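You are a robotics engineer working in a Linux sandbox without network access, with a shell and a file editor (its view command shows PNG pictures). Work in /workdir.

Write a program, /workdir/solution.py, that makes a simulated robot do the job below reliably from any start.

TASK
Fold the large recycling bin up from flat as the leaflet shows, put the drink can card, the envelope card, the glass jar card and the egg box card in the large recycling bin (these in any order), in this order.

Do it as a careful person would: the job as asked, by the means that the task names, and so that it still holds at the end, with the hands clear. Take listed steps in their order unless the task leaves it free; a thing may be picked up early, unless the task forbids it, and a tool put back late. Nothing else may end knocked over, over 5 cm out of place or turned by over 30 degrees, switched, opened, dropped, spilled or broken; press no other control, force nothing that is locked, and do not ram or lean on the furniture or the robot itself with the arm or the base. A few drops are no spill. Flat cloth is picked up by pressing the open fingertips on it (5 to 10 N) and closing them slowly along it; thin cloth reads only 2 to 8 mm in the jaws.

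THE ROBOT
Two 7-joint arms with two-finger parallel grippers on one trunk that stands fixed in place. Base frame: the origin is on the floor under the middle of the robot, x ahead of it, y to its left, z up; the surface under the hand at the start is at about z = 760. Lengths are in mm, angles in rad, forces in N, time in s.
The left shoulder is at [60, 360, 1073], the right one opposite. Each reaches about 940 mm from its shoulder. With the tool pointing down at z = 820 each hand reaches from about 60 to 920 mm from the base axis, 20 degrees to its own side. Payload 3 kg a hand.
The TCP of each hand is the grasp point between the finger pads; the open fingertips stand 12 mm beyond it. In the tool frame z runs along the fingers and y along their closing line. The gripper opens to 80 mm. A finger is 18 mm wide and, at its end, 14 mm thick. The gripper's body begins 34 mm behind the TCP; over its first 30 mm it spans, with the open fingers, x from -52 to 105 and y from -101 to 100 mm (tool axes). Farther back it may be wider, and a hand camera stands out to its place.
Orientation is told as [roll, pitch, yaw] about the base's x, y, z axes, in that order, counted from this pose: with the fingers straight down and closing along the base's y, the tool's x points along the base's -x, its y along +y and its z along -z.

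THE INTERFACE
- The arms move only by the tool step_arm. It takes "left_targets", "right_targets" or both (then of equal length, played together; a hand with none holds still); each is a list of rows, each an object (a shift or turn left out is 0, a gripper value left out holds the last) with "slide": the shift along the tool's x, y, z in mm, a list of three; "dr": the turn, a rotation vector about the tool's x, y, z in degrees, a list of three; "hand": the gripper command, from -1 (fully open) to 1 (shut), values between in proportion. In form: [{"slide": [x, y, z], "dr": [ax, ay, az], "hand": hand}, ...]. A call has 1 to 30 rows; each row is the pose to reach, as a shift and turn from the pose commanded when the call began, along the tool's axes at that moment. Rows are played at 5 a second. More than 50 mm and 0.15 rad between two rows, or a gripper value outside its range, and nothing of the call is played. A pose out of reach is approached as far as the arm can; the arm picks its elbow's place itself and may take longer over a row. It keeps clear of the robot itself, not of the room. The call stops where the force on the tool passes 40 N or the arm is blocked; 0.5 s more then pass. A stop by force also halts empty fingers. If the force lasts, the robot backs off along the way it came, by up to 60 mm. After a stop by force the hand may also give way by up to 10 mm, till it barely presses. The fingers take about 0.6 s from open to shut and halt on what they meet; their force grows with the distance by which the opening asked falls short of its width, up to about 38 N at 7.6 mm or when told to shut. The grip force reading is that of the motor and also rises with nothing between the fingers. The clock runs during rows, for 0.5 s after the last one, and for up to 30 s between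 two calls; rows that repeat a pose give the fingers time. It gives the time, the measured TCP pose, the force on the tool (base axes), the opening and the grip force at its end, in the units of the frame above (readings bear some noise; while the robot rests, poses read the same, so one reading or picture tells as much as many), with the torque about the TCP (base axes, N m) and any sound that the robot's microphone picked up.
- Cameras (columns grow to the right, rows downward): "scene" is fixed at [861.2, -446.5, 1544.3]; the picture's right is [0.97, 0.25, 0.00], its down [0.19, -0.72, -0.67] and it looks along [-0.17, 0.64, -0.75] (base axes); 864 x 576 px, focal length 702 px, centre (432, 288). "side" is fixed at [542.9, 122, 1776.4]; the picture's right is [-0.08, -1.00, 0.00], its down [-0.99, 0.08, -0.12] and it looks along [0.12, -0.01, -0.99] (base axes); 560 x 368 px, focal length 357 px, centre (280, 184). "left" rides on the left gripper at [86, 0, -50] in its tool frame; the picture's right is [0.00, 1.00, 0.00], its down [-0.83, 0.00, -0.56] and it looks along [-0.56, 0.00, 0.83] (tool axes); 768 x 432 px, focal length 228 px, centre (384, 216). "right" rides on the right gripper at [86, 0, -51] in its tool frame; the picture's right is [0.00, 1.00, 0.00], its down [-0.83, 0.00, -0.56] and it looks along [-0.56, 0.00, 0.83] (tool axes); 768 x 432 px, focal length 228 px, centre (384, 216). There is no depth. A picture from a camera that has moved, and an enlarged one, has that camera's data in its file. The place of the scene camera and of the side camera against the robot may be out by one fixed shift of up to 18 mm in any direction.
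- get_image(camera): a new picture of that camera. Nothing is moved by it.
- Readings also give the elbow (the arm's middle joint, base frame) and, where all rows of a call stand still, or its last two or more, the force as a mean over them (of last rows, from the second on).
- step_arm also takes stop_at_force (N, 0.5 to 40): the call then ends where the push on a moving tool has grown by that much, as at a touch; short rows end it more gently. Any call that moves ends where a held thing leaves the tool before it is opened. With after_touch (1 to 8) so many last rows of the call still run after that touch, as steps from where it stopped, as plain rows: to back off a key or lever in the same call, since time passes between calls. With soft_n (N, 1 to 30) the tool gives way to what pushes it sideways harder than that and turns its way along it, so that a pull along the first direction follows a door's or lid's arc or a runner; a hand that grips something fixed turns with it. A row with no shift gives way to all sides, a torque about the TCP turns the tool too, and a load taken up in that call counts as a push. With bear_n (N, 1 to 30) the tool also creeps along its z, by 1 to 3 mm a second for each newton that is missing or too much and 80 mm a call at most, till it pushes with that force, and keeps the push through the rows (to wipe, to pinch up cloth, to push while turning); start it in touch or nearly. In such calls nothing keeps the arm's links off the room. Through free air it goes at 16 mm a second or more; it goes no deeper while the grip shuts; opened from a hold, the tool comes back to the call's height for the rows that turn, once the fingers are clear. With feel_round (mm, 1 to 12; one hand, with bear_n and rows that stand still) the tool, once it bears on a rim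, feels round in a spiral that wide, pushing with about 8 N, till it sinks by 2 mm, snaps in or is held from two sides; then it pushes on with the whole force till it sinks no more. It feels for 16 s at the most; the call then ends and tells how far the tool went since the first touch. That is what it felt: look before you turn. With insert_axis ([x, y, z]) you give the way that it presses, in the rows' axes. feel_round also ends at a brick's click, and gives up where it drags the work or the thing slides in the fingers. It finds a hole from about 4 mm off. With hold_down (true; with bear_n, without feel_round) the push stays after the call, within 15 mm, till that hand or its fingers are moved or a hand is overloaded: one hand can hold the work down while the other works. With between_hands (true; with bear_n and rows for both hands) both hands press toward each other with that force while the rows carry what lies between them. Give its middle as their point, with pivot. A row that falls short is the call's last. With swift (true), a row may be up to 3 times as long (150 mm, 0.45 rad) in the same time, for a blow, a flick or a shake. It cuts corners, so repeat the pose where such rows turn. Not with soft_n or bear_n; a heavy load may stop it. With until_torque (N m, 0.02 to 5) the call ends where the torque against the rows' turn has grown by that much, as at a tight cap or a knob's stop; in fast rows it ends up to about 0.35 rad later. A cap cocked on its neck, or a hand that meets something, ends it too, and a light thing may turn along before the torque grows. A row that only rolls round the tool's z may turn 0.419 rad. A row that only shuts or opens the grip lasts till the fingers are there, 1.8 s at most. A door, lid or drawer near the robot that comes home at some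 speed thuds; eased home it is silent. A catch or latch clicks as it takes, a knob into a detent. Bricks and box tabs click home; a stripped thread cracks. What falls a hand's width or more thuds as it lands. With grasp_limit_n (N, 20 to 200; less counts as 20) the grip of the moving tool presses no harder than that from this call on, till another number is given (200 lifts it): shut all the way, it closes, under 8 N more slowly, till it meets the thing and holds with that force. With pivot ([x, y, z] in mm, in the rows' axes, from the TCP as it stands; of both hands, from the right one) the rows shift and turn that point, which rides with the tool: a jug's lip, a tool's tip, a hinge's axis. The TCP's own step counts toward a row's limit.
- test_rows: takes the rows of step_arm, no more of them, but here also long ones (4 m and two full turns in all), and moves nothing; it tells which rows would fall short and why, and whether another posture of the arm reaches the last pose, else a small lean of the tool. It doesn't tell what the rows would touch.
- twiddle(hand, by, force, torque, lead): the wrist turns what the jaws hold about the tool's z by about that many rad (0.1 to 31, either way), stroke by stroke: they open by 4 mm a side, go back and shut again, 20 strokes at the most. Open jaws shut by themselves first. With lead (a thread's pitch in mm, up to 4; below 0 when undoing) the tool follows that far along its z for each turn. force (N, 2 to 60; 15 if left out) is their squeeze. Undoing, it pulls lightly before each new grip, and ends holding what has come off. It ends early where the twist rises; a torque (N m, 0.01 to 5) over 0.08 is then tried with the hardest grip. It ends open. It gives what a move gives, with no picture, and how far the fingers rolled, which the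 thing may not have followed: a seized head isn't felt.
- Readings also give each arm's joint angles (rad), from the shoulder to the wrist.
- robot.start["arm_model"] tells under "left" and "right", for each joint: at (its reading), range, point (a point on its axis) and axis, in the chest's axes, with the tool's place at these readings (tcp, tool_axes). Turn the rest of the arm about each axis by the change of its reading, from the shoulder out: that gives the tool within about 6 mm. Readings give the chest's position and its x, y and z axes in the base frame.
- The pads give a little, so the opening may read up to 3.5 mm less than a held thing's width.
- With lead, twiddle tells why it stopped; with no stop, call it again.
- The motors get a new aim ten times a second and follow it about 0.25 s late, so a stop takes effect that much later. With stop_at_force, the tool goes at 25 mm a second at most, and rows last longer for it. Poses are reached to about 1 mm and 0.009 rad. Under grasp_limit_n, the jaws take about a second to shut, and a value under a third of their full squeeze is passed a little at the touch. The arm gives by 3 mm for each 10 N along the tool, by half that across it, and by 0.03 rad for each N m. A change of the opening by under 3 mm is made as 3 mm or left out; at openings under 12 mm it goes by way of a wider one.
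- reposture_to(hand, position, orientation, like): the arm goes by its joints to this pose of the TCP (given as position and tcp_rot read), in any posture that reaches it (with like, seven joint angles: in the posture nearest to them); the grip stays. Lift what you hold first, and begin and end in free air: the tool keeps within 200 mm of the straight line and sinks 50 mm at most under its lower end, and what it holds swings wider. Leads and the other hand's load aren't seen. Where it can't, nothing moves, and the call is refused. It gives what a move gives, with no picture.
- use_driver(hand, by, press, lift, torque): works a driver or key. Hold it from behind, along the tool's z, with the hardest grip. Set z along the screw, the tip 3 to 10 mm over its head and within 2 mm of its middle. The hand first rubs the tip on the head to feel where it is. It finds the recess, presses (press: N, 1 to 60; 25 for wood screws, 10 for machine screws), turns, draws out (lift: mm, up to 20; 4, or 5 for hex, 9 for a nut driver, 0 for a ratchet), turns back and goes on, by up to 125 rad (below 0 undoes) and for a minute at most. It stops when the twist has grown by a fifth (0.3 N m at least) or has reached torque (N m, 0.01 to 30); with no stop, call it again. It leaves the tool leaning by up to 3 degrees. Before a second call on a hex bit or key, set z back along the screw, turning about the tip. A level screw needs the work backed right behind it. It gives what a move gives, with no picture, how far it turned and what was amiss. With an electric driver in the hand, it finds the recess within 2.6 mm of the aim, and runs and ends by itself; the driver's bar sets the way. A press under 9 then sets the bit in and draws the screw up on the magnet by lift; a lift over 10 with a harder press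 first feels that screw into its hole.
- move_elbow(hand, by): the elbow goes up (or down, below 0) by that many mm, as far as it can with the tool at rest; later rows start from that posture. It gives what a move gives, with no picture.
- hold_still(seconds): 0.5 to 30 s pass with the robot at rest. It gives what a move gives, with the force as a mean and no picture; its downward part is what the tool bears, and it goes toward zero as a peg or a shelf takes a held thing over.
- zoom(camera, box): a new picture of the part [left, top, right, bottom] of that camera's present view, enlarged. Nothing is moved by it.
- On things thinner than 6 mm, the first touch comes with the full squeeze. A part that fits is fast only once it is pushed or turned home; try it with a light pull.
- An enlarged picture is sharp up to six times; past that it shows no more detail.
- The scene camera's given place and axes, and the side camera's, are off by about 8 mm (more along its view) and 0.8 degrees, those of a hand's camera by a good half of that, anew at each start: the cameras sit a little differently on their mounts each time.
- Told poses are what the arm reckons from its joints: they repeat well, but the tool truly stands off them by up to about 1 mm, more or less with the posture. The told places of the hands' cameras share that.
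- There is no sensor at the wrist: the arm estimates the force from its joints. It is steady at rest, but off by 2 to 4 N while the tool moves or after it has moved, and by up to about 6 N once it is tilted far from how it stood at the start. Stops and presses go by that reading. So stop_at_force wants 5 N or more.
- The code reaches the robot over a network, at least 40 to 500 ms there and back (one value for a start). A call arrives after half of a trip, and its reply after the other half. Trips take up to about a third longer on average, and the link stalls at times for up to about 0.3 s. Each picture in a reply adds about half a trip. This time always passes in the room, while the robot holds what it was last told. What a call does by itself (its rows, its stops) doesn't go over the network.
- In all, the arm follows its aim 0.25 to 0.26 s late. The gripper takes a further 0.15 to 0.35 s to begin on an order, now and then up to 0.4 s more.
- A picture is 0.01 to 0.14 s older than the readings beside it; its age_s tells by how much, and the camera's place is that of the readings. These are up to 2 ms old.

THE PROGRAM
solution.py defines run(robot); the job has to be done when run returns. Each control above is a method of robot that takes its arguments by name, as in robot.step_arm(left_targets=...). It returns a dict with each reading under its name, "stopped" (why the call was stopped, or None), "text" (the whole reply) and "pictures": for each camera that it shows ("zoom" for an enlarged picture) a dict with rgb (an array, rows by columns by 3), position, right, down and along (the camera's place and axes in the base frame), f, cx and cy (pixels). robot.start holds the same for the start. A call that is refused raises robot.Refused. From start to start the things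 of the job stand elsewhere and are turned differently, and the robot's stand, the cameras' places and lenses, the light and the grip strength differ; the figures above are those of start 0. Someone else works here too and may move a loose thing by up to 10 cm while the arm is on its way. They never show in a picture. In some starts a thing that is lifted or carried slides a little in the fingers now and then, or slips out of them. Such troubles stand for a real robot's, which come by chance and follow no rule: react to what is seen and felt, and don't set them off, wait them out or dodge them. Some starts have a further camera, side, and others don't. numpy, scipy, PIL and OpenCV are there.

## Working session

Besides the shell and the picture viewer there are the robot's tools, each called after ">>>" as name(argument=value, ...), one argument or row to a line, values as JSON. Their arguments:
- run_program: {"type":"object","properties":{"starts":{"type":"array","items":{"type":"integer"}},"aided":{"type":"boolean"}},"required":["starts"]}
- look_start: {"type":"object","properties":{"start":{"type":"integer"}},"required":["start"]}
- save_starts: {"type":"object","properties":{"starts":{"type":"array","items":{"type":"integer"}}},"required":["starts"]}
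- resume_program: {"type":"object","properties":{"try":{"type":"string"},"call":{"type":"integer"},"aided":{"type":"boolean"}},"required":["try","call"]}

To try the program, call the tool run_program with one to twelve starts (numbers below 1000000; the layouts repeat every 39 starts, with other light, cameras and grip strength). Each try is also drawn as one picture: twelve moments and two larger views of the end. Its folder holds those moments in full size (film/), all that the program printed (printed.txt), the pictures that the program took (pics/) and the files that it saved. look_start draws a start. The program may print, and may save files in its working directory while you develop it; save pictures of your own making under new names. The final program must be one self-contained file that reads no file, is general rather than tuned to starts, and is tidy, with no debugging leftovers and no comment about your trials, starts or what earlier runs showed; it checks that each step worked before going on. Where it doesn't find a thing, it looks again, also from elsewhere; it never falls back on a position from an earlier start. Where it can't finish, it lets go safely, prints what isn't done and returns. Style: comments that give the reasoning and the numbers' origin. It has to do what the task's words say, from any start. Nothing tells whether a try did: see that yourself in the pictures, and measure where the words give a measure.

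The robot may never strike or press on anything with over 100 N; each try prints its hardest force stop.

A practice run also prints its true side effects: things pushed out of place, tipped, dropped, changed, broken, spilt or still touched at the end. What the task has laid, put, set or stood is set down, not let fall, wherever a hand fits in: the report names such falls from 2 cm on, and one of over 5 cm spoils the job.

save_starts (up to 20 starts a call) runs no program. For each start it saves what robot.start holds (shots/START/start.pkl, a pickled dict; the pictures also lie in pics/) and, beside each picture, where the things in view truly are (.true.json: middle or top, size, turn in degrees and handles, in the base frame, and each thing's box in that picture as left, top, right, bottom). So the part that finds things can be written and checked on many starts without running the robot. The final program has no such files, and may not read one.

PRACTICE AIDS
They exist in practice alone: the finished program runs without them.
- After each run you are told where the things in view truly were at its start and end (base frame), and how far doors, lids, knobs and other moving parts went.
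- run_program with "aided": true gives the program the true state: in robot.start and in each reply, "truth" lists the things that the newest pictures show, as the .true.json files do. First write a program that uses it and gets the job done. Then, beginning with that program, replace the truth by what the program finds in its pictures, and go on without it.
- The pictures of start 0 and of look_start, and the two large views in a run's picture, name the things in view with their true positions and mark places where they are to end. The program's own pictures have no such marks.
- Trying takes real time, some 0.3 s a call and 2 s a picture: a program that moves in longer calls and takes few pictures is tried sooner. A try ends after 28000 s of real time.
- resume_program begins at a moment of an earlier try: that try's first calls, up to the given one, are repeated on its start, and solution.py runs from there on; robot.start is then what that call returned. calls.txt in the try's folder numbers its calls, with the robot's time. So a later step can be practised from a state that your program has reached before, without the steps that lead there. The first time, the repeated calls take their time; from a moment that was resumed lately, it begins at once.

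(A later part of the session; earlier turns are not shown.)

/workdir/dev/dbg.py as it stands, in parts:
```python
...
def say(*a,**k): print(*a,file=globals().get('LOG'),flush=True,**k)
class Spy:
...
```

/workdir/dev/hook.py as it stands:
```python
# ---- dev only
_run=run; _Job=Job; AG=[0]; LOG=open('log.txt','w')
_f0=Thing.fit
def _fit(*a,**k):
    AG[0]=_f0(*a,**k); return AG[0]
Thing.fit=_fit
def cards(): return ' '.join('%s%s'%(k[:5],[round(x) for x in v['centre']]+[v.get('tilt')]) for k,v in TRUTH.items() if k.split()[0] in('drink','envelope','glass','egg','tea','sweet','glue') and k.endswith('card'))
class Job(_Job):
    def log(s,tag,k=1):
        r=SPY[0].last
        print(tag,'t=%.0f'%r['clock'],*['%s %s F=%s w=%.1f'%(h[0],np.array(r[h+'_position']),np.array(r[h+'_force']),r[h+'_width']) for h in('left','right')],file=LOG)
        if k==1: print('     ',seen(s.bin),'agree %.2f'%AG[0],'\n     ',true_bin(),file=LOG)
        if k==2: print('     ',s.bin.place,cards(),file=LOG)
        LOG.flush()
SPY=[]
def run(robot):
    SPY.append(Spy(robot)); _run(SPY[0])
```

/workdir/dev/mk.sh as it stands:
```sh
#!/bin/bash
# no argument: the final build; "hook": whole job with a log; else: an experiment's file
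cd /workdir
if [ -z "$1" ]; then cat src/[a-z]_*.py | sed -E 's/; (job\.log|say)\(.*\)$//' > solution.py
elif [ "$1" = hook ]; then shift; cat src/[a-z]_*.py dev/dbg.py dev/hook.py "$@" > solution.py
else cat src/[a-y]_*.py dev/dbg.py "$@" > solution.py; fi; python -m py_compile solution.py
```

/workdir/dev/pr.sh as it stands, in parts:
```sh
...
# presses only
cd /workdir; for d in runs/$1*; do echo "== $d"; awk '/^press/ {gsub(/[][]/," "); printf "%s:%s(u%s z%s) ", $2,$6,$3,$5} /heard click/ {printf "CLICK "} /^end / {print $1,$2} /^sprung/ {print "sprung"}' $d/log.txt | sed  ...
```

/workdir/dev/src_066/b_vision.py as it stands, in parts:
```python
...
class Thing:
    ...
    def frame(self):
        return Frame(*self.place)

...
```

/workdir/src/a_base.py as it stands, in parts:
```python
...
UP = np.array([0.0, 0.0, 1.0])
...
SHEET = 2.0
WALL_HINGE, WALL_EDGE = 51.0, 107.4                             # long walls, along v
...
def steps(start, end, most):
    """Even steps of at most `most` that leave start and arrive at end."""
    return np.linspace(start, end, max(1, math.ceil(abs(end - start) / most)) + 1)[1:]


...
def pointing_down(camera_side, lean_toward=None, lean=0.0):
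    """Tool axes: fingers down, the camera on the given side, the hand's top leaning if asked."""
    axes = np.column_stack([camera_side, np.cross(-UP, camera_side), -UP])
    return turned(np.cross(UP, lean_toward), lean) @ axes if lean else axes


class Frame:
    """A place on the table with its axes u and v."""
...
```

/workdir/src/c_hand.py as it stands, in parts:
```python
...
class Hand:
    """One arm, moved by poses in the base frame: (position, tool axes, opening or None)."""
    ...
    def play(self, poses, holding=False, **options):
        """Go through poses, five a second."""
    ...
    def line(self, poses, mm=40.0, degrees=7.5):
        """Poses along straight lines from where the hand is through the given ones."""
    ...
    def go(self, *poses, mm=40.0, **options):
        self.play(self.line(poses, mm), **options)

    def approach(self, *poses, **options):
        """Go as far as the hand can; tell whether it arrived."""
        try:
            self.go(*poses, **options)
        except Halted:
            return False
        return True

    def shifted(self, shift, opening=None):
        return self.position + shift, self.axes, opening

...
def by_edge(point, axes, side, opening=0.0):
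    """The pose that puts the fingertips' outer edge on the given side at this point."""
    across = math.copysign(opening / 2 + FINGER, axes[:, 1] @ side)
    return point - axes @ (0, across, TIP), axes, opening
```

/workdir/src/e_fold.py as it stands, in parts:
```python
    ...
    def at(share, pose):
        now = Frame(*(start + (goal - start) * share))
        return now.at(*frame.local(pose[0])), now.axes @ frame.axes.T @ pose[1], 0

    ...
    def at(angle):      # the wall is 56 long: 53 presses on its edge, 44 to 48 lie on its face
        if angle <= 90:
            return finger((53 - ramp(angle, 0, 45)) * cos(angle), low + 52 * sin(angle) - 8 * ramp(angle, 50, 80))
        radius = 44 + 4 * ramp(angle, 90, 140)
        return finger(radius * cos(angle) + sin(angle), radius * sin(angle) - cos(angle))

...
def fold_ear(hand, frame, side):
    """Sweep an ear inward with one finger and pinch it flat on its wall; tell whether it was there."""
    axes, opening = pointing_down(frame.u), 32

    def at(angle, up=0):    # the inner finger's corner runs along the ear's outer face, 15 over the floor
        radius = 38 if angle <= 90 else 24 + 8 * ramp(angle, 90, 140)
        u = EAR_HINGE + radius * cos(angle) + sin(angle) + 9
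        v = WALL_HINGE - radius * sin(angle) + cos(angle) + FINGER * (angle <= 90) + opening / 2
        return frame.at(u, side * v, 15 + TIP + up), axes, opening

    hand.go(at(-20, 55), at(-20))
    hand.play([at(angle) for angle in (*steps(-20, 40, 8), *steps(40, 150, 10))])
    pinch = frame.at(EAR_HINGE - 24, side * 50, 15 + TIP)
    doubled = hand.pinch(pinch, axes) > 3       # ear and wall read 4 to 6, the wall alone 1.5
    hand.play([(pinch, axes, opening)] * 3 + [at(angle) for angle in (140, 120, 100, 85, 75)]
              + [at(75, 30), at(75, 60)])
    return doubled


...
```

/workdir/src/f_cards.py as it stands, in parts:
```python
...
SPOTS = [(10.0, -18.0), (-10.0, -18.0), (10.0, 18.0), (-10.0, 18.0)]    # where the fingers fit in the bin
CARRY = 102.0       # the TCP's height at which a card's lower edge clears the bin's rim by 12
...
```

```bash
cd /workdir && ls runs/074_start7830 runs/074_start7830/film | head -40; grep -n -B3 -A3 "STOP t=190" runs/074_start7830/log.txt | cut -c1-260; awk '{print}' runs/074_start7830/calls.txt | sed -n '100,135p' | cut -c1-260
```

```text
runs/074_start7830:
calls.txt
film
film.png
log.txt
pics
printed.txt
solution.py

runs/074_start7830/film:
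00_0s.png
01_28s.png
02_45s.png
03_72s.png
04_98s.png
05_132s.png
06_170s.png
07_215s.png
08_272s.png
09_337s.png
10_396s.png
11_487s.png
25-ear True t=188 l [614.2 325.3 909.9] F=[-0.3 -1.7 -0.9] w=79.9 r [556.3 158.2 805.2] F=[1.  1.6 0.7] w=1.5
26-      x=610.3 y=216.0 yaw=87.6 wall+=93.2 ear++=-13.0 ear-+=-13.0 wall-=87.5 ear+-=90.0 ear--=-13.0 agree 0.76 
27-      true [610.0, 217.0, 761.0] -92.0 0 bw=87 fw=90 lbe=91 lfe=-14 rbe=-12 rfe=-14
28:  [STOP t=190 stopped in row 5 (left hand): the force on the tool passed its limit at 40 N (th]
29-ear None t=194 l [615.6 325.4 910.8] F=[-0.5 -1.8 -0.1] w=79.5 r [556.  158.  805.3] F=[1.2 1.3 0.5] w=1.5
30-      x=610.3 y=215.5 yaw=87.6 wall+=93.2 ear++=-13.0 ear-+=-13.0 wall-=87.7 ear+-=90.0 ear--=-13.0 agree 0.76 
31-      true [609.0, 216.0, 761.0] -92.0 0 bw=87 fw=90 lbe=91 lfe=-10 rbe=-12 rfe=-14
100 205.8 s get_image
101 207.4 s step_arm
102 211.8 s step_arm
103 213.7 s step_arm
104 215.2 s step_arm
105 215.2 s get_image
106 216.9 s step_arm
107 218.3 s step_arm
108 219.1 s step_arm
109 219.2 s get_image
110 223.4 s step_arm
111 225.8 s step_arm
112 230.2 s step_arm
113 232.0 s step_arm
114 233.6 s step_arm
115 235.5 s step_arm
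116 236.3 s step_arm
117 238.2 s step_arm
118 239.8 s step_arm
119 241.0 s step_arm
120 243.0 s step_arm
121 245.1 s step_arm
122 246.3 s step_arm
123 247.6 s step_arm
124 247.7 s get_image
125 249.4 s step_arm
126 250.6 s step_arm
127 252.0 s step_arm
128 253.8 s step_arm
129 255.4 s step_arm
130 256.8 s step_arm
131 263.0 s step_arm
132 264.6 s step_arm
133 265.8 s step_arm
134 269.0 s step_arm
135 269.1 s get_image
```

```bash
cd /workdir && cp -r src dev/src_074 && python - <<'E'
import re
p='src/e_fold.py'; s=open(p).read()
s=s.replace("""    hand.go(at(-20, 55), at(-20))
    hand.play([at(angle) for angle in (*steps(-20, 40, 8), *steps(40, 150, 10))])""","""    hand.go(at(-30, 55), at(-30))       # 6 clear of an ear that splays by 14 degrees
    hand.play([at(angle) for angle in (*steps(-30, 40, 8), *steps(40, 150, 10))])""")
open(p,'w').write(s)
E
cat > dev/sab2.py <<'E'
# open the fingers on the way, once per card
_lay=lay_in_bin; _done=set()
def lay_in_bin(job,spot):
    k=SPOTS.index(spot); h=job.right
    if k not in _done and k<3:
        _done.add(k)
        share=(0.0,0.5,1.0)[k]
        goal=h.position+share*(job.bin.frame.at(0,0,CARRY)-h.position)
        h.approach((goal,h.axes,None)); h.approach(*[h.shifted(0,20)]*3); h.approach(*[h.shifted(0,0)]*3)
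        say('SAB drop',k,h.position)
    return _lay(job,spot)
E
dev/mk.sh hook dev/sab2.py
```

```text
(no output)
```

>>> run_program(
  starts=[7832,7836,7811],
  aided=true,
)

```text
start 7832: the program ran to its end; ended at 676 s after 381 calls; force stops 0; side effects: card sweet wrapper was pushed out of place; picture: runs/075_start7832/film.png
truly, at the start (base frame, mm): large recycling bin middle [702.0, 213.0, 761.0], turned -97.0 degrees; drink can card middle [712.0, -99.0, 786.0], turned -173.0 degrees; large recycling bin top [706.0, 213.0, 762.0], turned -97.0 degrees; envelope card middle [620.0, -109.0, 786.0], turned -173.0 degrees; glass jar card middle [695.0, -157.0, 786.0], turned -173.0 degrees; egg box card middle [604.0, -167.0, 786.0], turned -173.0 degrees; sweet wrapper card middle [574.0, -114.0, 786.0], turned -173.0 degrees; glue tube card middle [649.0, -162.0, 786.0], turned -173.0 degrees; card holder middle [646.0, -134.0, 769.0], turned -173.0 degrees; tea bag card middle [666.0, -104.0, 786.0], turned -173.0 degrees; large recycling bin left front ear middle [637.0, 318.0, 761.0], turned to -0.0 degrees (shut 90.0, open 0.0); large recycling bin front wall middle [623.0, 223.0, 761.0], turned to -0.0 degrees (shut 90.0, open 0.0); large recycling bin left outer wall middle [715.0, 317.0, 761.0], turned to 0.0 degrees (shut 90.0, open 0.0); large recycling bin left wall top middle [719.0, 347.0, 761.0], turned to -0.0 degrees (shut 90.0, open 0.0); large recycling bin left inner wall middle [723.0, 377.0, 761.0], turned to -0.0 degrees (shut 90.0, open 0.0); large recycling bin right front ear middle [613.0, 128.0, 761.0], turned to -0.0 degrees (shut 90.0, open 0.0)
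truly, at the end (base frame, mm): large recycling bin middle [591.0, 174.0, 761.0], turned 90.0 degrees; drink can card middle [610.0, 199.0, 763.0], turned 0.0 degrees; large recycling bin top [587.0, 174.0, 762.0], turned 90.0 degrees; envelope card middle [607.0, 34.0, 775.0], turned -175.0 degrees; glass jar card middle [592.0, 175.0, 777.0], turned -177.0 degrees; egg box card middle [599.0, 163.0, 777.0], turned 178.0 degrees; large recycling bin right wall top middle [591.0, 248.0, 818.0], turned to 91.3 degrees (shut 90.0, open 0.0); large recycling bin right back ear middle [562.0, 248.0, 788.0], turned to 89.4 degrees (shut 90.0, open 0.0); large recycling bin right outer wall middle [591.0, 250.0, 790.0], turned to 89.5 degrees (shut 90.0, open 0.0); large recycling bin right inner wall middle [591.0, 245.0, 790.0], turned to 88.0 degrees (shut 90.0, open 0.0); large recycling bin right front ear middle [620.0, 248.0, 788.0], turned to 89.4 degrees (shut 90.0, open 0.0)
truly, parts that move: large recycling bin left front ear turns from 90 (shut) to 0 (open) degrees: -0 at the start, -27.5 to 172.1 on the way, 89.4 at the end; large recycling bin front wall turns from 90 (shut) to 0 (open) degrees: -0 at the start, -0 to 152.9 on the way, 90.4 at the end; large recycling bin left outer wall turns from 90 (shut) to 0 (open) degrees: 0 at the start, 0 to 90.4 on the way, 89.5 at the end; large recycling bin left wall top turns from 90 (shut) to 0 (open) degrees: -0 at the start, -0 to 103.6 on the way, 92.3 at the end; large recycling bin left inner wall turns from 90 (shut) to 0 (open) degrees: -0 at the start, -0 to 97 on the way, 86.9 at the end; large recycling bin right front ear turns from 90 (shut) to 0 (open) degrees: -0 at the start, -27.5 to 172.1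 on the way, 89.4 at the end; large recycling bin right outer wall turns from 90 (shut) to 0 (open) degrees: 0 at the start, -0.1 to 90.4 on the way, 89.5 at the end; large recycling bin right wall top turns from 90 (shut) to 0 (open) degrees: -0 at the start, -1 to 103.6 on the way, 91.3 at the end
Not done: 2 of the four cards didn't get into the bin.

start 7836: the program ran to its end; ended at 655 s after 367 calls; force stops 1, the hardest at 40 N; side effects: card envelope was dropped, not set down; picture: runs/075_start7836/film.png
truly, at the start (base frame, mm): large recycling bin middle [594.0, 258.0, 761.0], turned -92.0 degrees; drink can card middle [570.0, -227.0, 786.0], turned 99.0 degrees; large recycling bin top [598.0, 258.0, 762.0], turned -92.0 degrees; envelope card middle [556.0, -136.0, 786.0], turned 99.0 degrees; glass jar card middle [511.0, -212.0, 786.0], turned 99.0 degrees; egg box card middle [497.0, -122.0, 786.0], turned 99.0 degrees; glue tube card middle [504.0, -167.0, 786.0], turned 99.0 degrees; large recycling bin right front ear middle [513.0, 165.0, 761.0], turned to -0.0 degrees (shut 90.0, open 0.0); large recycling bin front wall middle [514.0, 261.0, 761.0], turned to -0.0 degrees (shut 90.0, open 0.0); tea bag card middle [563.0, -181.0, 786.0], turned 99.0 degrees; card holder middle [532.0, -163.0, 769.0], turned 99.0 degrees; large recycling bin right outer wall middle [590.0, 154.0, 761.0], turned to 0.0 degrees (shut 90.0, open 0.0); large recycling bin right wall top middle [589.0, 123.0, 761.0], turned to -0.0 degrees (shut 90.0, open 0.0); sweet wrapper card middle [549.0, -90.0, 786.0], turned 99.0 degrees; large recycling bin left front ear middle [519.0, 356.0, 761.0], turned to -0.0 degrees (shut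 90.0, open 0.0); large recycling bin right inner wall middle [588.0, 93.0, 761.0], turned to -0.0 degrees (shut 90.0, open 0.0)
truly, at the end (base frame, mm): large recycling bin middle [495.0, 262.0, 761.0], turned 91.0 degrees; drink can card middle [571.0, -227.0, 786.0], turned 98.0 degrees; large recycling bin top [491.0, 262.0, 762.0], turned 91.0 degrees; envelope card middle [461.0, 212.0, 777.0], turned 152.0 degrees; glass jar card middle [505.0, 267.0, 777.0], turned 99.0 degrees; egg box card middle [477.0, 236.0, 763.0], turned -179.0 degrees; large recycling bin right wall top middle [495.0, 336.0, 818.0], turned to 91.6 degrees (shut 90.0, open 0.0); large recycling bin right back ear middle [466.0, 335.0, 788.0], turned to 89.4 degrees (shut 90.0, open 0.0); large recycling bin right outer wall middle [495.0, 338.0, 790.0], turned to 89.5 degrees (shut 90.0, open 0.0); large recycling bin right inner wall middle [495.0, 333.0, 790.0], turned to 87.7 degrees (shut 90.0, open 0.0); large recycling bin back wall middle [444.0, 262.0, 790.0], turned to 90.0 degrees (shut 90.0, open 0.0); large recycling bin front wall middle [547.0, 263.0, 790.0], turned to 89.4 degrees (shut 90.0, open 0.0); large recycling bin left wall top middle [496.0, 188.0, 818.0], turned to 90.7 degrees (shut 90.0, open 0.0); large recycling bin left back ear middle [467.0, 188.0, 788.0], turned to 89.4 degrees (shut 90.0, open 0.0); large recycling bin left inner wall middle [496.0, 191.0, 790.0], turned to 88.5 degrees (shut 90.0, open 0.0); large recycling bin left outer wall middle [496.0, 186.0, 790.0], turned to 89.5 degrees (shut 90.0, open 0.0)
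truly, parts that move: large recycling bin right front ear turns from 90 (shut) to 0 (open) degrees: -0 at the start, -30.3 to 172.1 on the way, 89.4 at the end; large recycling bin front wall turns from 90 (shut) to 0 (open) degrees: -0 at the start, -0 to 154.3 on the way, 89.4 at the end; large recycling bin right outer wall turns from 90 (shut) to 0 (open) degrees: 0 at the start, -0.1 to 90.4 on the way, 89.5 at the end; large recycling bin right wall top turns from 90 (shut) to 0 (open) degrees: -0 at the start, -1 to 103.6 on the way, 91.6 at the end; large recycling bin left front ear turns from 90 (shut) to 0 (open) degrees: -0 at the start, -30.3 to 172.1 on the way, 89.4 at the end; large recycling bin right inner wall turns from 90 (shut) to 0 (open) degrees: -0 at the start, -0 to 97.9 on the way, 87.7 at the end; large recycling bin right back ear turns from 90 (shut) to 0 (open) degrees: -0 at the start, -28.2 to 172.1 on the way, 89.4 at the end; large recycling bin left outer wall turns from 90 (shut) to 0 (open) degrees: 0 at the start, 0 to 90.4 on the way, 89.5 at the end
Not done: 2 of the four cards didn't get into the bin.

start 7811: the program ran to its end; ended at 534 s after 315 calls; force stops 0; side effects: none; picture: runs/075_start7811/film.png
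truly, at the start (base frame, mm): large recycling bin middle [520.0, 258.0, 761.0], turned 78.0 degrees; drink can card middle [619.0, -52.0, 786.0], turned 88.0 degrees; large recycling bin top [516.0, 259.0, 762.0], turned 78.0 degrees; envelope card middle [622.0, 40.0, 786.0], turned 88.0 degrees; glass jar card middle [564.0, -27.0, 786.0], turned 88.0 degrees; egg box card middle [567.0, 65.0, 786.0], turned 88.0 degrees; tea bag card middle [621.0, -6.0, 786.0], turned 88.0 degrees; glue tube card middle [566.0, 19.0, 786.0], turned 88.0 degrees; large recycling bin right front ear middle [616.0, 335.0, 761.0], turned to -0.0 degrees (shut 90.0, open 0.0); large recycling bin right outer wall middle [542.0, 360.0, 761.0], turned to 0.0 degrees (shut 90.0, open 0.0); large recycling bin right wall top middle [548.0, 390.0, 761.0], turned to -0.0 degrees (shut 90.0, open 0.0); large recycling bin right inner wall middle [555.0, 420.0, 761.0], turned to -0.0 degrees (shut 90.0, open 0.0); card holder middle [594.0, 18.0, 769.0], turned 88.0 degrees; large recycling bin front wall middle [598.0, 241.0, 761.0], turned to -0.0 degrees (shut 90.0, open 0.0); large recycling bin right back ear middle [464.0, 368.0, 761.0], turned to -0.0 degrees (shut 90.0, open 0.0); large recycling bin back wall middle [442.0, 275.0, 761.0], turned to -0.0 degrees (shut 90.0, open 0.0)
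truly, at the end (base frame, mm): large recycling bin middle [448.0, 300.0, 761.0], turned -90.0 degrees; drink can card middle [614.0, -49.0, 786.0], turned 89.0 degrees; large recycling bin top [452.0, 300.0, 762.0], turned -90.0 degrees; envelope card middle [536.0, 164.0, 775.0], turned 88.0 degrees; glass jar card middle [448.0, 301.0, 777.0], turned 89.0 degrees; egg box card middle [461.0, 258.0, 763.0], turned -8.0 degrees; large recycling bin left wall top middle [448.0, 374.0, 818.0], turned to 91.6 degrees (shut 90.0, open 0.0); large recycling bin left front ear middle [419.0, 374.0, 788.0], turned to 89.4 degrees (shut 90.0, open 0.0); large recycling bin left outer wall middle [448.0, 376.0, 790.0], turned to 89.5 degrees (shut 90.0, open 0.0); large recycling bin left inner wall middle [448.0, 371.0, 790.0], turned to 87.7 degrees (shut 90.0, open 0.0); large recycling bin left back ear middle [477.0, 374.0, 788.0], turned to 89.4 degrees (shut 90.0, open 0.0); large recycling bin front wall middle [397.0, 300.0, 790.0], turned to 90.2 degrees (shut 90.0, open 0.0); large recycling bin back wall middle [499.0, 300.0, 790.0], turned to 90.0 degrees (shut 90.0, open 0.0); large recycling bin right wall top middle [448.0, 226.0, 818.0], turned to 91.2 degrees (shut 90.0, open 0.0); large recycling bin right front ear middle [419.0, 226.0, 788.0], turned to 89.4 degrees (shut 90.0, open 0.0); large recycling bin right inner wall middle [448.0, 229.0, 790.0], turned to 88.1 degrees (shut 90.0, open 0.0)
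truly, parts that move: large recycling bin right front ear turns from 90 (shut) to 0 (open) degrees: -0 at the start, -29.7 to 172.1 on the way, 89.4 at the end; large recycling bin right outer wall turns from 90 (shut) to 0 (open) degrees: 0 at the start, 0 to 90.4 on the way, 89.5 at the end; large recycling bin right wall top turns from 90 (shut) to 0 (open) degrees: -0 at the start, -0 to 103.4 on the way, 91.2 at the end; large recycling bin right inner wall turns from 90 (shut) to 0 (open) degrees: -0 at the start, -0 to 95.8 on the way, 88.1 at the end; large recycling bin front wall turns from 90 (shut) to 0 (open) degrees: -0 at the start, -0 to 154.2 on the way, 90.2 at the end; large recycling bin right back ear turns from 90 (shut) to 0 (open) degrees: -0 at the start, -30 to 172.1 on the way, 89.4 at the end; large recycling bin back wall turns from 90 (shut) to 0 (open) degrees: -0 at the start, -0 to 154.3 on the way, 90 at the end; large recycling bin left front ear turns from 90 (shut) to 0 (open) degrees: -0 at the start, -29.7 to 172.1 on the way, 89.4 at the end
Not done: 1 of the four cards didn't get into the bin.
```

```bash
cd /workdir && for s in 7832 7836 7811; do echo == $s; awk '/redness/{f=1} f' runs/075_start$s/log.txt | sed -E 's/ l \[[^]]*\] F=\[[^]]*\] w=[0-9.]+//; s/ F=\[[^]]*\]//; s/(tea b|sweet|glue )\[[^]]*\] ?//g' | cut -c1-220; done
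```

```text
== 7832
redness [ 63.  102.7  64.   91.   66.2 135.6  66. ]
taken True t=340 r [709.7 -99.1 861.6] w=2.1
SAB drop 0 [710.  -99.4 861.6]
laid False 161 t=352 r [550.3 174.5 881.6] w=0.0
      [595.2 174.6  89.8] drink[711, -99, 786, 90] envel[620, -109, 786, 90] glass[695, -157, 786, 90] egg b[604, -167, 786, 90]
taken True t=365 r [710.  -98.9 862. ] w=2.3
laid True 732 t=380 r [550.3 176.  882.7] w=26.2
      [592.  174.8  89.8] drink[614, 199, 763, 0] envel[620, -109, 786, 90] glass[695, -157, 786, 90] egg b[604, -167, 786, 90]
taken True t=393 r [ 618.1 -109.   861.3] w=2.1
SAB drop 1 [605.1  33.4 862. ]
laid False 801 t=405 r [544.9 175.7 882.6] w=0.0
      [595.1 174.9  89.7] drink[614, 199, 763, 0] envel[607, 34, 775, 90] glass[695, -157, 786, 90] egg b[604, -167, 786, 90]
dropped [ 569.5 -104.6  778. ] [1.  0.1 0. ]
taken False t=432 r [ 569.2 -106.   862. ] w=2.5
laid False 879 t=437 r [549.2 175.5 882. ] w=2.5
      [594.9 174.8  89.7] drink[614, 199, 763, 0] envel[607, 34, 775, 90] glass[692, -153, 786, 90] egg b[600, -159, 786, 90] 
dropped [600.2 -92.8 778. ] [1.  0.1 0. ]
taken False t=463 r [600.2 -93.6 862.2] w=0.0
laid False 1017 t=468 r [549.5 175.6 880.6] w=0.0
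      [594.8 175.1  89.8] drink[614, 199, 763, 0] envel[607, 34, 775, 90] glass[692, -153, 786, 90] egg b[600, -159, 786, 90] 
dropped [589.3 -78.5 760. ] [ 1.  -0.2  0. ]
taken False t=494 r [588.9 -78.6 862.1] w=43.9
laid False 962 t=497 r [549.  174.8 881.7] w=43.9
      [594.9 175.   89.9] drink[614, 199, 763, 0] envel[607, 34, 775, 90] glass[692, -153, 786, 90] egg b[600, -159, 786, 90] 
taken True t=510 r [ 690.2 -154.   862.4] w=2.3
SAB drop 2 [595.  175.  863.2]
laid False 1226 t=522 r [549.1 175.3 882.1] w=0.0
      [596.8 174.9  89.7] drink[614, 199, 763, 0] envel[607, 34, 775, 90] glass[596, 176, 777, 90] egg b[600, -159, 786, 90] 
dropped [593.2 -93.4 778. ] [1.  0.1 0. ]
taken False t=548 r [593.4 -93.8 862. ] w=0.0
laid False 1265 t=553 r [550.  175.6 881.2] w=0.0
      [594.9 174.9  89.7] drink[614, 199, 763, 0] envel[607, 34, 775, 90] glass[596, 176, 777, 90] egg b[600, -159, 786, 90] 
dropped [581.6 -77.1 760. ] [ 1.  -0.2  0. ]
taken False t=578 r [582.2 -76.4 862.1] w=43.9
laid False 1279 t=582 r [548.6 174.5 881.5] w=43.9
      [594.1 174.6  89.7] drink[614, 199, 763, 0] envel[607, 34, 775, 90] glass[596, 176, 777, 90] egg b[600, -159, 786, 90] 
dropped [585.3 -93.6 778. ] [1.  0.1 0. ]
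taken False t=608 r [584.8 -93.2 861.3] w=0.0
laid False 1177 t=613 r [549.5 174.  883.3] w=0.0
      [594.5 175.   89.7] drink[614, 199, 763, 0] envel[607, 34, 775, 90] glass[596, 176, 777, 90] egg b[600, -159, 786, 90] 
taken True t=627 r [ 598.7 -159.7  862.5] w=2.1
laid False 1256 t=637 r [547.9 172.9 869.5] w=2.1
      [596.  174.8  89.4] drink[610, 199, 763, 0] envel[607, 34, 775, 90] glass[592, 175, 777, 90] egg b[547, 173, 855, 89] 
dropped [624.1 -91.6 778. ] [1.  0.1 0. ]
taken False t=663 r [624.  -92.  862.5] w=0.0
laid False 1631 t=668 r [549.9 175.4 880.9] w=0.0
      [590.6 174.8  89.5] drink[610, 199, 763, 0] envel[607, 34, 775, 90] glass[592, 175, 777, 90] egg b[599, 163, 777, 90] 
== 7836
redness [200.  102.6 101.5 101.1 101.6 101.1 100.1]
redness [ 61.7 101.6  63.   90.6  66.5 107.4  67.6]
taken True t=362 r [ 570.4 -228.8  861.4] w=2.2
SAB drop 0 [ 570.3 -228.6  861.5]
laid False 349 t=374 r [449.3 239.2 881.6] w=0.0
      [499.7 238.1  90.1] drink[571, -227, 786, 90] envel[556, -136, 786, 90] glass[511, -213, 786, 90] egg b[497, -122, 786, 90]
taken True t=385 r [ 556.5 -136.9  861.3] w=2.2
SAB drop 1 [527.1  50.7 861.6]
laid False 313 t=395 r [449.1 237.3 881.7] w=0.0
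      [496.5 238.2  90.1] drink[571, -227, 786, 90] envel[528, 53, 775, 90] glass[511, -213, 786, 90] egg b[498, -122, 786, 90]
dropped [482.6 -87.4 760. ] [1.  0.2 0. ]
taken False t=422 r [483.  -87.1 861.8] w=43.5
laid False 396 t=425 r [449.7 237.1 881.1] w=43.5
      [497.5 238.6  90.2] drink[571, -227, 786, 90] envel[528, 53, 775, 90] glass[511, -213, 786, 90] egg b[498, -122, 786, 90]
dropped [482.6 -87.5 760. ] [1.  0.2 0. ]
taken False t=452 r [482.  -87.  861.9] w=43.8
laid False 411 t=454 r [452.1 238.2 881.1] w=43.8
      [499.6 238.4  90. ] drink[571, -227, 786, 90] envel[528, 53, 775, 90] glass[511, -213, 786, 90] egg b[498, -122, 786, 90]
dropped [482.6 -87.2 760. ] [1.  0.2 0. ]
taken False t=481 r [482.9 -87.3 861.4] w=43.5
laid False 710 t=484 r [453.6 238.6 881.9] w=43.5
      [502.2 238.2  90.2] drink[571, -227, 786, 90] envel[528, 53, 775, 90] glass[511, -213, 786, 90] egg b[498, -122, 786, 90]
taken True t=495 r [ 512.1 -215.5  862.6] w=2.2
SAB drop 2 [503.3 239.2 862.7]
laid False 639 t=506 r [449.7 237.8 882.2] w=0.0
      [498.6 238.6  90.2] drink[571, -227, 786, 90] envel[528, 53, 775, 90] glass[504, 242, 777, 90] egg b[498, -122, 786, 90]
dropped [482.7 -87.6 760. ] [1.  0.2 0. ]
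taken False t=532 r [483.1 -88.3 862.4] w=44.2
laid False 712 t=535 r [453.  238.7 881.6] w=44.2
      [499.8 238.7  90. ] drink[571, -227, 786, 90] envel[528, 53, 775, 90] glass[504, 242, 777, 90] egg b[498, -122, 786, 90]
dropped [482.8 -87.4 760. ] [1.  0.2 0. ]
taken False t=562 r [482.2 -87.2 862.3] w=44.2
laid False 994 t=565 r [454.8 239.3 882. ] w=44.2
      [502.5 237.8  90.1] drink[571, -227, 786, 90] envel[528, 53, 775, 90] glass[504, 242, 777, 90] egg b[498, -122, 786, 90]
dropped [537.8  56.6 760. ] [1.  0.2 0. ]
taken False t=619 r [537.4  55.6 861.8] w=2.6
laid False 357 t=622 r [448.8 260.4 881.8] w=2.6
      [496.4 262.2  90.6] drink[571, -227, 786, 90] envel[451, 260, 885, 90] glass[505, 267, 777, 90] egg b[498, -122, 786, 90]
taken True t=633 r [ 497.7 -124.9  861.6] w=2.2
laid True 1616 t=647 r [450.7 261.4 881.5] w=26.2
      [498.5 262.7  90.5] drink[571, -227, 786, 90] envel[461, 212, 777, 90] glass[505, 267, 777, 90] egg b[477, 236, 763, 0]
== 7811
redness [101.3 100.7 100.3 100.6  99.8 100.2  98.9]
redness [ 61.2 101.5  61.8  90.4  63.2 102.5  64.6]
taken True t=346 r [619.6 -53.7 861.9] w=2.2
SAB drop 0 [619.6 -53.6 861.7]
laid False 372 t=357 r [403.4 286.  922. ] w=0.0
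      [448.4 286.2  90.2] drink[620, -51, 786, 90] envel[622, 40, 786, 90] glass[564, -27, 786, 90] egg b[567, 65, 786, 90]
taken True t=367 r [622.3  38.8 862.5] w=2.2
SAB drop 1 [535.8 163.1 861.6]
laid False 369 t=377 r [403.6 286.  881.8] w=0.0
      [448.6 285.7  90.4] drink[620, -51, 786, 90] envel[536, 164, 775, 90] glass[564, -27, 786, 90] egg b[567, 65, 786, 90]
dropped [556.4  95.6 778. ] [ 0.9 -0.4  0. ]
taken False t=426 r [556.   96.7 861.3] w=0.0
laid False 402 t=428 r [403.3 298.9 882.5] w=0.0
      [451.6 298.7  89.7] drink[620, -51, 786, 90] envel[536, 164, 775, 90] glass[564, -27, 786, 90] egg b[567, 65, 786, 90]
dropped [559.8  96.  778. ] [ 1.  -0.2  0. ]
taken False t=451 r [559.8  95.5 861.7] w=0.0
laid False 382 t=454 r [406.9 299.4 881.8] w=0.0
      [449.7 300.1  89.9] drink[620, -51, 786, 90] envel[536, 164, 775, 90] glass[564, -27, 786, 90] egg b[567, 65, 786, 90]
dropped [558.9  60.5 778. ] [ 1.  -0.1  0. ]
taken False t=478 r [559.1  60.5 861.8] w=2.8
laid False 320 t=481 r [404.8 299.5 882.3] w=2.8
      [449.6 298.5  89.7] drink[614, -49, 786, 90] envel[536, 164, 775, 90] glass[559, -27, 786, 90] egg b[400, 300, 877, 90]
taken True t=491 r [558.4 -28.7 861.6] w=2.2
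SAB drop 2 [449.  299.5 862. ]
laid False 1591 t=501 r [403.1 300.1 881.4] w=0.0
      [457.1 298.7  89.7] drink[614, -49, 786, 90] envel[536, 164, 775, 90] glass[448, 301, 777, 90] egg b[461, 258, 763, 0]
dropped [553.1  93.5 778. ] [ 1.  -0.1  0. ]
taken False t=524 r [553.2  93.6 861.7] w=0.0
laid False 2339 t=527 r [411.4 298.4 882. ] w=0.0
      [459.5 298.8  89.8] drink[614, -49, 786, 90] envel[536, 164, 775, 90] glass[448, 301, 777, 90] egg b[461, 258, 763, 0]
```

```bash
cd /workdir && grep -n "t=6[23]\|STOP" runs/075_start7832/log.txt | cut -c1-230 | tail; grep -n "STOP" runs/075_start7836/log.txt | cut -c1-200 | tail -4; awk '$2>625 && $2<640' runs/075_start7832/calls.txt; ls runs/075_start7832/pics | tail -30 | tr '\n' ' '
```

```text
33:  [STOP t=184 stopped in row 4 (left hand): the held thing left the tool; the commanded pose i]
34:  [STOP t=186 stopped in row 4 (left hand): the held thing left the tool; the commanded pose i]
59:  [STOP t=278 stopped in row 4 (left hand): the held thing left the tool; the commanded pose i]
60:  [STOP t=280 stopped in row 4 (left hand): the held thing left the tool; the commanded pose i]
110:taken True t=627 l [ 369.   519.  1039.6] F=[-1.6 -0.3  0.2] w=79.6 r [ 598.7 -159.7  862.5] F=[ 0.2  0.4 -0.9] w=2.1
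111:laid False 1256 t=637 l [ 368.9  519.  1039.6] F=[-0.9 -0.9  0.1] w=79.6 r [547.9 172.9 869.5] F=[-0.3  0.3 -0.5] w=2.1
11:  [STOP t=74 stopped in row 8 (right hand): the force on the tool passed its limit at 40 N (t]
12:  [STOP t=74 stopped in row 1 (right hand): the arm was blocked; the commanded pose is now th]
40:  [STOP t=195 stopped in row 4 (left hand): the held thing left the tool; the commanded pose i]
65:  [STOP t=293 stopped in row 4 (left hand): the held thing left the tool; the commanded pose i]
352 625.1 s step_arm
353 626.0 s step_arm
354 627.2 s step_arm
355 632.8 s step_arm
356 632.9 s get_image
357 634.8 s step_arm
358 635.8 s step_arm
359 636.9 s step_arm
360 637.0 s get_image
344_right.json 344_right.png 353_right.json 353_right.png 356_right.json 356_right.png 364_right.json 364_right.png 366_right.json 366_right.png 373_right.json 373_right.png 375_right.json 375_right.png 384_right.json 384_right.png 393_right.json 393_right.png 395_right.json 395_right.png 403_right.json 403_right.png 407_right.json 407_right.png 409_right.json 409_right.png 417_right.json 417_right.png 427_right.json 427_right.png 
```

```bash
cd /workdir && sed -n 1,30p runs/075_start7836/log.txt | cut -c1-200; awk '$2>40 && $2<100' runs/075_start7836/calls.txt | tr '\n' ';'; echo; grep -h "^held\|^wall" runs/074*/log.txt | sed -E 's/ l \[.* r \[/ r [/' | cut -c1-100
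```

```text
survey 429 752 t=12 l [594.1 216.  969.3] F=[ 0.5  0.  -1.8] w=0.0 r [ 479.9 -299.7 1040.5] F=[-0.2 -0.4  0.6] w=0.0
      x=593.6 y=256.8 yaw=88.0 agree 0.87 
      true [594.0, 258.0, 761.0] -92.0 0 
drag x=593.6 y=256.8 yaw=88.0 [-24.6 -18.8   0. ] 8
held t=46 l [572.9 349.6 909.3] F=[-0.3  0.2 -1.7] w=80.0 r [565.1  87.4 774. ] F=[-7.4 -5.  25.4] w=75.8
      x=570.7 y=239.5 yaw=88.1 agree 0.98 
      true [570.0, 241.0, 761.0] -92.0 0 
wall+ t=70 l [574.5 350.3 910.2] F=[-0.1  0.1 -1.6] w=79.7 r [567.3  88.6 773.7] F=[-2.3 -0.2 25.8] w=75.8
      x=577.2 y=239.6 yaw=86.5 wall+=91.6 ear++=-13.0 ear-+=-13.0 agree 0.89 
      true [577.0, 241.0, 761.0] -93.0 0 fw=91 lfe=-14 rfe=-14
  [STOP t=74 stopped in row 8 (right hand): the force on the tool passed its limit at 40 N (t]
  [STOP t=74 stopped in row 1 (right hand): the arm was blocked; the commanded pose is now th]
wall- t=77 l [583.9 349.1 910.1] F=[ 0.7 -1.2 -1.9] w=79.7 r [568.3  88.6 774.5] F=[-1.8  0.5  0.7] w=75.8
      x=577.5 y=241.4 yaw=86.7 wall+=91.7 ear++=-13.0 ear-+=-13.0 wall-=0.9 ear+-=-13.0 ear--=-13.0 agree 0.81 
      true [578.0, 242.0, 761.0] -93.0 0 fw=91 lfe=-14 rfe=-14
held t=87 l [583.6 351.4 909.9] F=[ 1.6  0.1 -1.6] w=79.7 r [569.6  89.6 773.7] F=[-5.9 -3.7 24.1] w=75.8
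      x=578.5 y=242.2 yaw=86.6 wall+=91.9 ear++=-13.0 ear-+=-13.0 wall-=0.9 ear+-=-13.0 ear--=-13.0 agree 0.77 
      true [579.0, 243.0, 761.0] -93.0 0 fw=91 lfe=-14 rfe=-14
wall- t=111 l [584.8 352.1 909.5] F=[-0.1 -1.1 -0.9] w=79.7 r [569.8  90.7 773.7] F=[-4.5 -3.4 24.3] w=75.8
      x=576.7 y=243.6 yaw=87.5 wall+=91.7 ear++=-13.0 ear-+=-13.0 wall-=93.7 ear+-=-13.0 ear--=-13.0 agree 0.78 
      true [577.0, 244.0, 761.0] -92.0 0 lbe=-13 lfe=-14 rbe=-13 rfe=-13
fork t=131 l [581.2 353.7 910.1] F=[ 2.9 -1.7 -1.6] w=80.0 r [568.1  84.3 850.6] F=[-1.4  0.4  0.5] w=75.8
      x=577.1 y=242.2 yaw=87.3 wall+=91.9 ear++=-13.0 ear-+=-13.0 wall-=84.2 ear+-=65.0 ear--=-13.0 agree 0.85 
      true [577.0, 243.0, 761.0] -93.0 0 lbe=67 lfe=-13 rbe=-13 rfe=-13
gripped t=137 l [582.  352.  910.6] F=[-0.6 -0.9 -1.5] w=80.0 r [523.1 184.7 805.4] F=[-0.8 -0.4  0.8] w=1.6
      x=577.3 y=242.4 yaw=87.4 wall+=92.5 ear++=-13.0 ear-+=-13.0 wall-=84.1 ear+-=65.0 ear--=-13.0 agree 0.79 
      true [577.0, 243.0, 761.0] -92.0 0 bw=84 fw=90 lbe=67 lfe=-13 rbe=-13 rfe=-13
ear True t=149 l [582.3 352.  910. ] F=[ 0.7 -0.8 -3. ] w=80.0 r [523.  185.  805.3] F=[-0.8 -0.1  3.4] w=1.6
      x=577.1 y=242.8 yaw=87.4 wall+=92.7 ear++=-13.0 ear-+=-13.0 wall-=86.8 ear+-=90.0 ear--=-13.0 agree 0.76 
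      true [577.0, 244.0, 761.0] -93.0 0 bw=86 fw=90 lbe=91 lfe=-13 rbe=-13 rfe=-13
25 42.1 s step_arm;26 44.0 s step_arm;27 46.0 s step_arm;28 46.2 s get_image;29 48.8 s step_arm;30 50.6 s step_arm;31 57.1 s step_arm;32 65.8 s hold_still;33 68.8 s step_arm;34 70.4 s step_arm;35 70.6 s get_image;36 73.5 s step_arm;37 74.2 s step_arm;38 75.5 s step_arm;39 77.4 s step_arm;40 77.5 s get_image;41 79.5 s step_arm;42 81.5 s step_arm;43 83.8 s step_arm;44 85.6 s step_arm;45 86.9 s step_arm;46 87.0 s get_image;47 90.3 s step_arm;48 91.8 s step_arm;49 98.3 s step_arm;
held t=65 r [517.8 220.1 774.2] F=[-3.2 -6.8 24.5] w=76.0
wall+ t=89 r [519.3 221.1 774.1] F=[-0.1 -4.1 24.7] w=76.0
wall- t=112 r [518.8 221.7 774.1] F=[-0.5 -3.7 25.3] w=76.0
held t=128 r [526.3  83.3 775.5] F=[-5.9 -5.3 25.7] w=75.6
wall+ t=152 r [528.7  84.2 775.5] F=[ 0.7 -1.1 23.4] w=75.6
wall- t=178 r [528.1  84.4 775.5] F=[-3.1 -3.  25.4] w=75.6
held t=118 r [511.4  29.3 774.4] F=[-5.5 -6.7 25.5] w=75.6
wall+ t=142 r [513.5  30.2 774.2] F=[-3.  -3.3 26.8] w=75.6
wall- t=165 r [512.9  30.8 774.1] F=[-2.  -1.6 24.9] w=75.6
held t=104 r [604.5  64.6 775.5] F=[-5.  -4.1 25.2] w=76.2
wall+ t=127 r [607.3  65.  775.5] F=[-0.6 -2.3 26.3] w=76.2
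wall- t=150 r [606.6  65.5 775.4] F=[ 0.  -0.3 22.9] w=76.2
held t=45 r [608.8  59.1 773.9] F=[-5.8 -3.8 24. ] w=75.7
wall+ t=68 r [611.3  60.2 774. ] F=[-1.8 -2.2 25.7] w=75.7
wall- t=92 r [610.7  60.5 774. ] F=[ 0.1 -1.3 24.4] w=75.7
held t=84 r [594.9  51.5 774.6] F=[-4.3 -6.  23.6] w=76.6
wall+ t=108 r [597.2  52.3 774.5] F=[-0.9 -4.5 25.8] w=76.6
wall- t=132 r [596.5  52.8 774.5] F=[-1.  -3.2 25.2] w=76.6
held t=85 r [516.9  78.6 774.2] F=[-7.7 -3.6 25. ] w=75.8
wall+ t=110 r [518.7  79.4 774.4] F=[-2.2 -0.4 25.3] w=75.8
wall- t=135 r [518.   79.8 774.4] F=[-2.9  0.3 25.5] w=75.8
held t=79 r [620.3 121.1 774.4] F=[-5.5 -6.6 24.8] w=76.4
wall+ t=104 r [622.4 122.1 774.4] F=[-1.2 -2.9 24.7] w=76.4
wall- t=128 r [621.7 122.5 774.6] F=[-1.8 -3.7 24.8] w=76.4
held t=45 r [563.3  86.8 773.7] F=[-5.3 -5.  23.4] w=75.8
wall+ t=69 r [565.4  87.6 773.6] F=[-3.5 -2.2 24.4] w=75.8
wall- t=93 r [565.   88.4 773.7] F=[-2.2 -2.8 23.1] w=75.8
held t=161 r [522.   81.8 774. ] F=[-4.9 -5.9 24.5] w=76.2
wall+ t=187 r [524.6  83.  773.8] F=[-1.8 -3.7 26.2] w=76.2
wall- t=211 r [524.   83.5 773.9] F=[-0.9 -3.5 24.3] w=76.5
```

```bash
cd /workdir && cat > dev/e44.py <<'E'
class J: pass
def run(robot):
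    r=Spy(robot); rd=dict(robot.start); L=Hand(r,'left',rd); R=Hand(r,'right',rd)
    def sh(tag):
        q=r.last; print(tag,'t=%.1f'%q['clock'],'L',L.position,np.array(q['left_force']),'elb',np.array(q['left_elbow']),'| R',R.position,np.array(q['right_force']),'elb',np.array(q['right_elbow']),np.round(q['right_joint angles'],2).tolist(), q.get('stopped'))
    sh('start')
    frame=Frame(577.2,239.6,86.5); side=-1
    outward, hinge = frame.v * side, frame.at(-5, WALL_HINGE * side, SHEET / 2)
    axes = pointing_down(frame.u, -outward, 2)
    def finger(out, up): return by_edge(hinge + outward * out + UP * up, axes, -outward)
    path=L.line([finger(64,90),finger(64,3)]); print(len(path),[p[0] for p in path])
    L.approach(finger(64,90),finger(64,3)); sh('went'); print(r.last['text'])
    robot.get_image(camera='scene')
E
dev/mk.sh dev/e44.py
```

```text
(no output)
```

>>> resume_program(
  try="075_start7836",
  call=35,
)

```text
start 7836: the program ran to its end; ended at 74 s after 2 calls; force stops 0; side effects: big bin right inner is still touched; picture: runs/076_start7836/film.png
truly, at the start (base frame, mm): large recycling bin middle [594.0, 258.0, 761.0], turned -92.0 degrees; drink can card middle [570.0, -227.0, 786.0], turned 99.0 degrees; large recycling bin top [598.0, 258.0, 762.0], turned -92.0 degrees; envelope card middle [556.0, -136.0, 786.0], turned 99.0 degrees; glass jar card middle [511.0, -212.0, 786.0], turned 99.0 degrees; egg box card middle [497.0, -122.0, 786.0], turned 99.0 degrees; glue tube card middle [504.0, -167.0, 786.0], turned 99.0 degrees; large recycling bin right front ear middle [513.0, 165.0, 761.0], turned to -0.0 degrees (shut 90.0, open 0.0); large recycling bin front wall middle [514.0, 261.0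, 761.0], turned to -0.0 degrees (shut 90.0, open 0.0); tea bag card middle [563.0, -181.0, 786.0], turned 99.0 degrees; card holder middle [532.0, -163.0, 769.0], turned 99.0 degrees; large recycling bin right outer wall middle [590.0, 154.0, 761.0], turned to 0.0 degrees (shut 90.0, open 0.0); large recycling bin right wall top middle [589.0, 123.0, 761.0], turned to -0.0 degrees (shut 90.0, open 0.0); sweet wrapper card middle [549.0, -90.0, 786.0], turned 99.0 degrees; large recycling bin left front ear middle [519.0, 356.0, 761.0], turned to -0.0 degrees (shut 90.0, open 0.0); large recycling bin right inner wall middle [588.0, 93.0, 761.0], turned to -0.0 degrees (shut 90.0, open 0.0)
truly, at the end (base frame, mm): large recycling bin middle [577.0, 241.0, 761.0], turned -93.0 degrees; drink can card middle [570.0, -227.0, 786.0], turned 99.0 degrees; large recycling bin top [581.0, 241.0, 762.0], turned -93.0 degrees; envelope card middle [556.0, -136.0, 786.0], turned 99.0 degrees; glass jar card middle [511.0, -212.0, 786.0], turned 99.0 degrees; egg box card middle [497.0, -122.0, 786.0], turned 99.0 degrees; large recycling bin right inner wall middle [567.0, 76.0, 761.0], turned to 1.2 degrees (shut 90.0, open 0.0); large recycling bin right wall top middle [569.0, 106.0, 761.0], turned to -1.0 degrees (shut 90.0, open 0.0); large recycling bin right outer wall middle [571.0, 136.0, 761.0], turned to -0.1 degrees (shut 90.0, open 0.0); large recycling bin back wall middle [656.0, 236.0, 761.0], turned to 0.1 degrees (shut 90.0, open 0.0); large recycling bin right front ear middle [516.0, 149.0, 788.0], turned to -13.5 degrees (shut 90.0, open 0.0); large recycling bin right back ear middle [649.0, 141.0, 762.0], turned to 1.3 degrees (shut 90.0, open 0.0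); banana peel card middle [795.0, 275.0, 762.0], turned -59.0 degrees; large recycling bin left back ear middle [660.0, 332.0, 761.0], turned to 0.1 degrees (shut 90.0, open 0.0); cracked cup card middle [825.0, 205.0, 762.0], turned -89.0 degrees; light bulb card middle [790.0, 135.0, 762.0], turned -57.0 degrees
truly, parts that move: large recycling bin right front ear turns from 90 (shut) to 0 (open) degrees: -0 at the start, -30.3 to 0.1 on the way, -13.5 at the end; large recycling bin front wall turns from 90 (shut) to 0 (open) degrees: -0 at the start, -0 to 154.3 on the way, 91.3 at the end; large recycling bin right outer wall turns from 90 (shut) to 0 (open) degrees: 0 at the start, -0.1 to 0 on the way, -0.1 at the end; large recycling bin right wall top turns from 90 (shut) to 0 (open) degrees: -0 at the start, -1 to -0 on the way, -1 at the end; large recycling bin left front ear turns from 90 (shut) to 0 (open) degrees: -0 at the start, -30.3 to 0.1 on the way, -13.5 at the end; large recycling bin right inner wall turns from 90 (shut) to 0 (open) degrees: -0 at the start, -0 to 1.2 on the way, 1.2 at the end; large recycling bin right back ear turns from 90 (shut) to 0 (open) degrees: -0 at the start, -0 to 1.4 on the way, 1.3 at the end; large recycling bin left outer wall turns from 90 (shut) to 0 (open) degrees: 0 at the start, 0 to 0 on the way, 0 at the end
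start t=70.6 L [574.4 349.8 910.2] [-0.1 -0.1 -1.6] elb [ 189.1  344.9 1373. ] | R [567.4  88.5 773.6] [-2.5 -0.3 25.7] elb [ 303.1 -208.  1229. ] [0.49, 0.82, 0.25, 1.69, -0.25, 0.62, -0.68] None
8 [array([600.6, 325.2, 900.9]), array([626.7, 300.6, 891.5]), array([652.9, 276. , 882.2]), array([679.1, 251.4, 872.8]), array([705.2, 226.8, 863.5]), array([705.2, 226.8, 834.5]), array([705.2, 226.8, 805.5]), array([705.2, 226.8, 776.5])]
went t=73.5 L [705.1 227.7 774.8] [ 0.8  0.9 -0.8] elb [ 330.9  300.1 1246.1] | R [567.4  88.5 773.6] [-2.  -0.4 25.8] elb [ 303.1 -208.  1229. ] [0.49, 0.82, 0.25, 1.69, -0.25, 0.62, -0.68] None
clock: 73.5
left_position: [705.1, 227.7, 774.8]
left_tcp_rot: [0.029, 0.007, -1.629]
left_force: [0.8, 0.9, -0.8]
left_torque: [-0.04, -0.14, -0.02]
left_width: 0.0
left_gripper_force: 29.8
left_joint angles: [0.223, 0.757, -0.021, 1.773, 0.005, 0.583, -1.426]
left_elbow: [330.9, 300.1, 1246.1]
right_position: [567.4, 88.5, 773.6]
right_tcp_rot: [-0.002, -0.052, 1.533]
right_force: [-2.0, -0.4, 25.8]
right_still pressing with: 25
right_torque: [-0.4, 0.11, -0.6]
right_width: 75.8
right_gripper_force: 0.2
right_joint angles: [0.489, 0.824, 0.25, 1.688, -0.246, 0.625, -0.677]
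right_elbow: [303.1, -208.0, 1229.0]
left joints allow a turn about the tool's z of: [2.793, 0.0]
chest position: [-0.4, 0.1, 1073.1]
chest axes: [[1.0, 0.0, 0.0005], [0.0, 1.0, 0.0001], [-0.0005, -0.0001, 1.0]]
```

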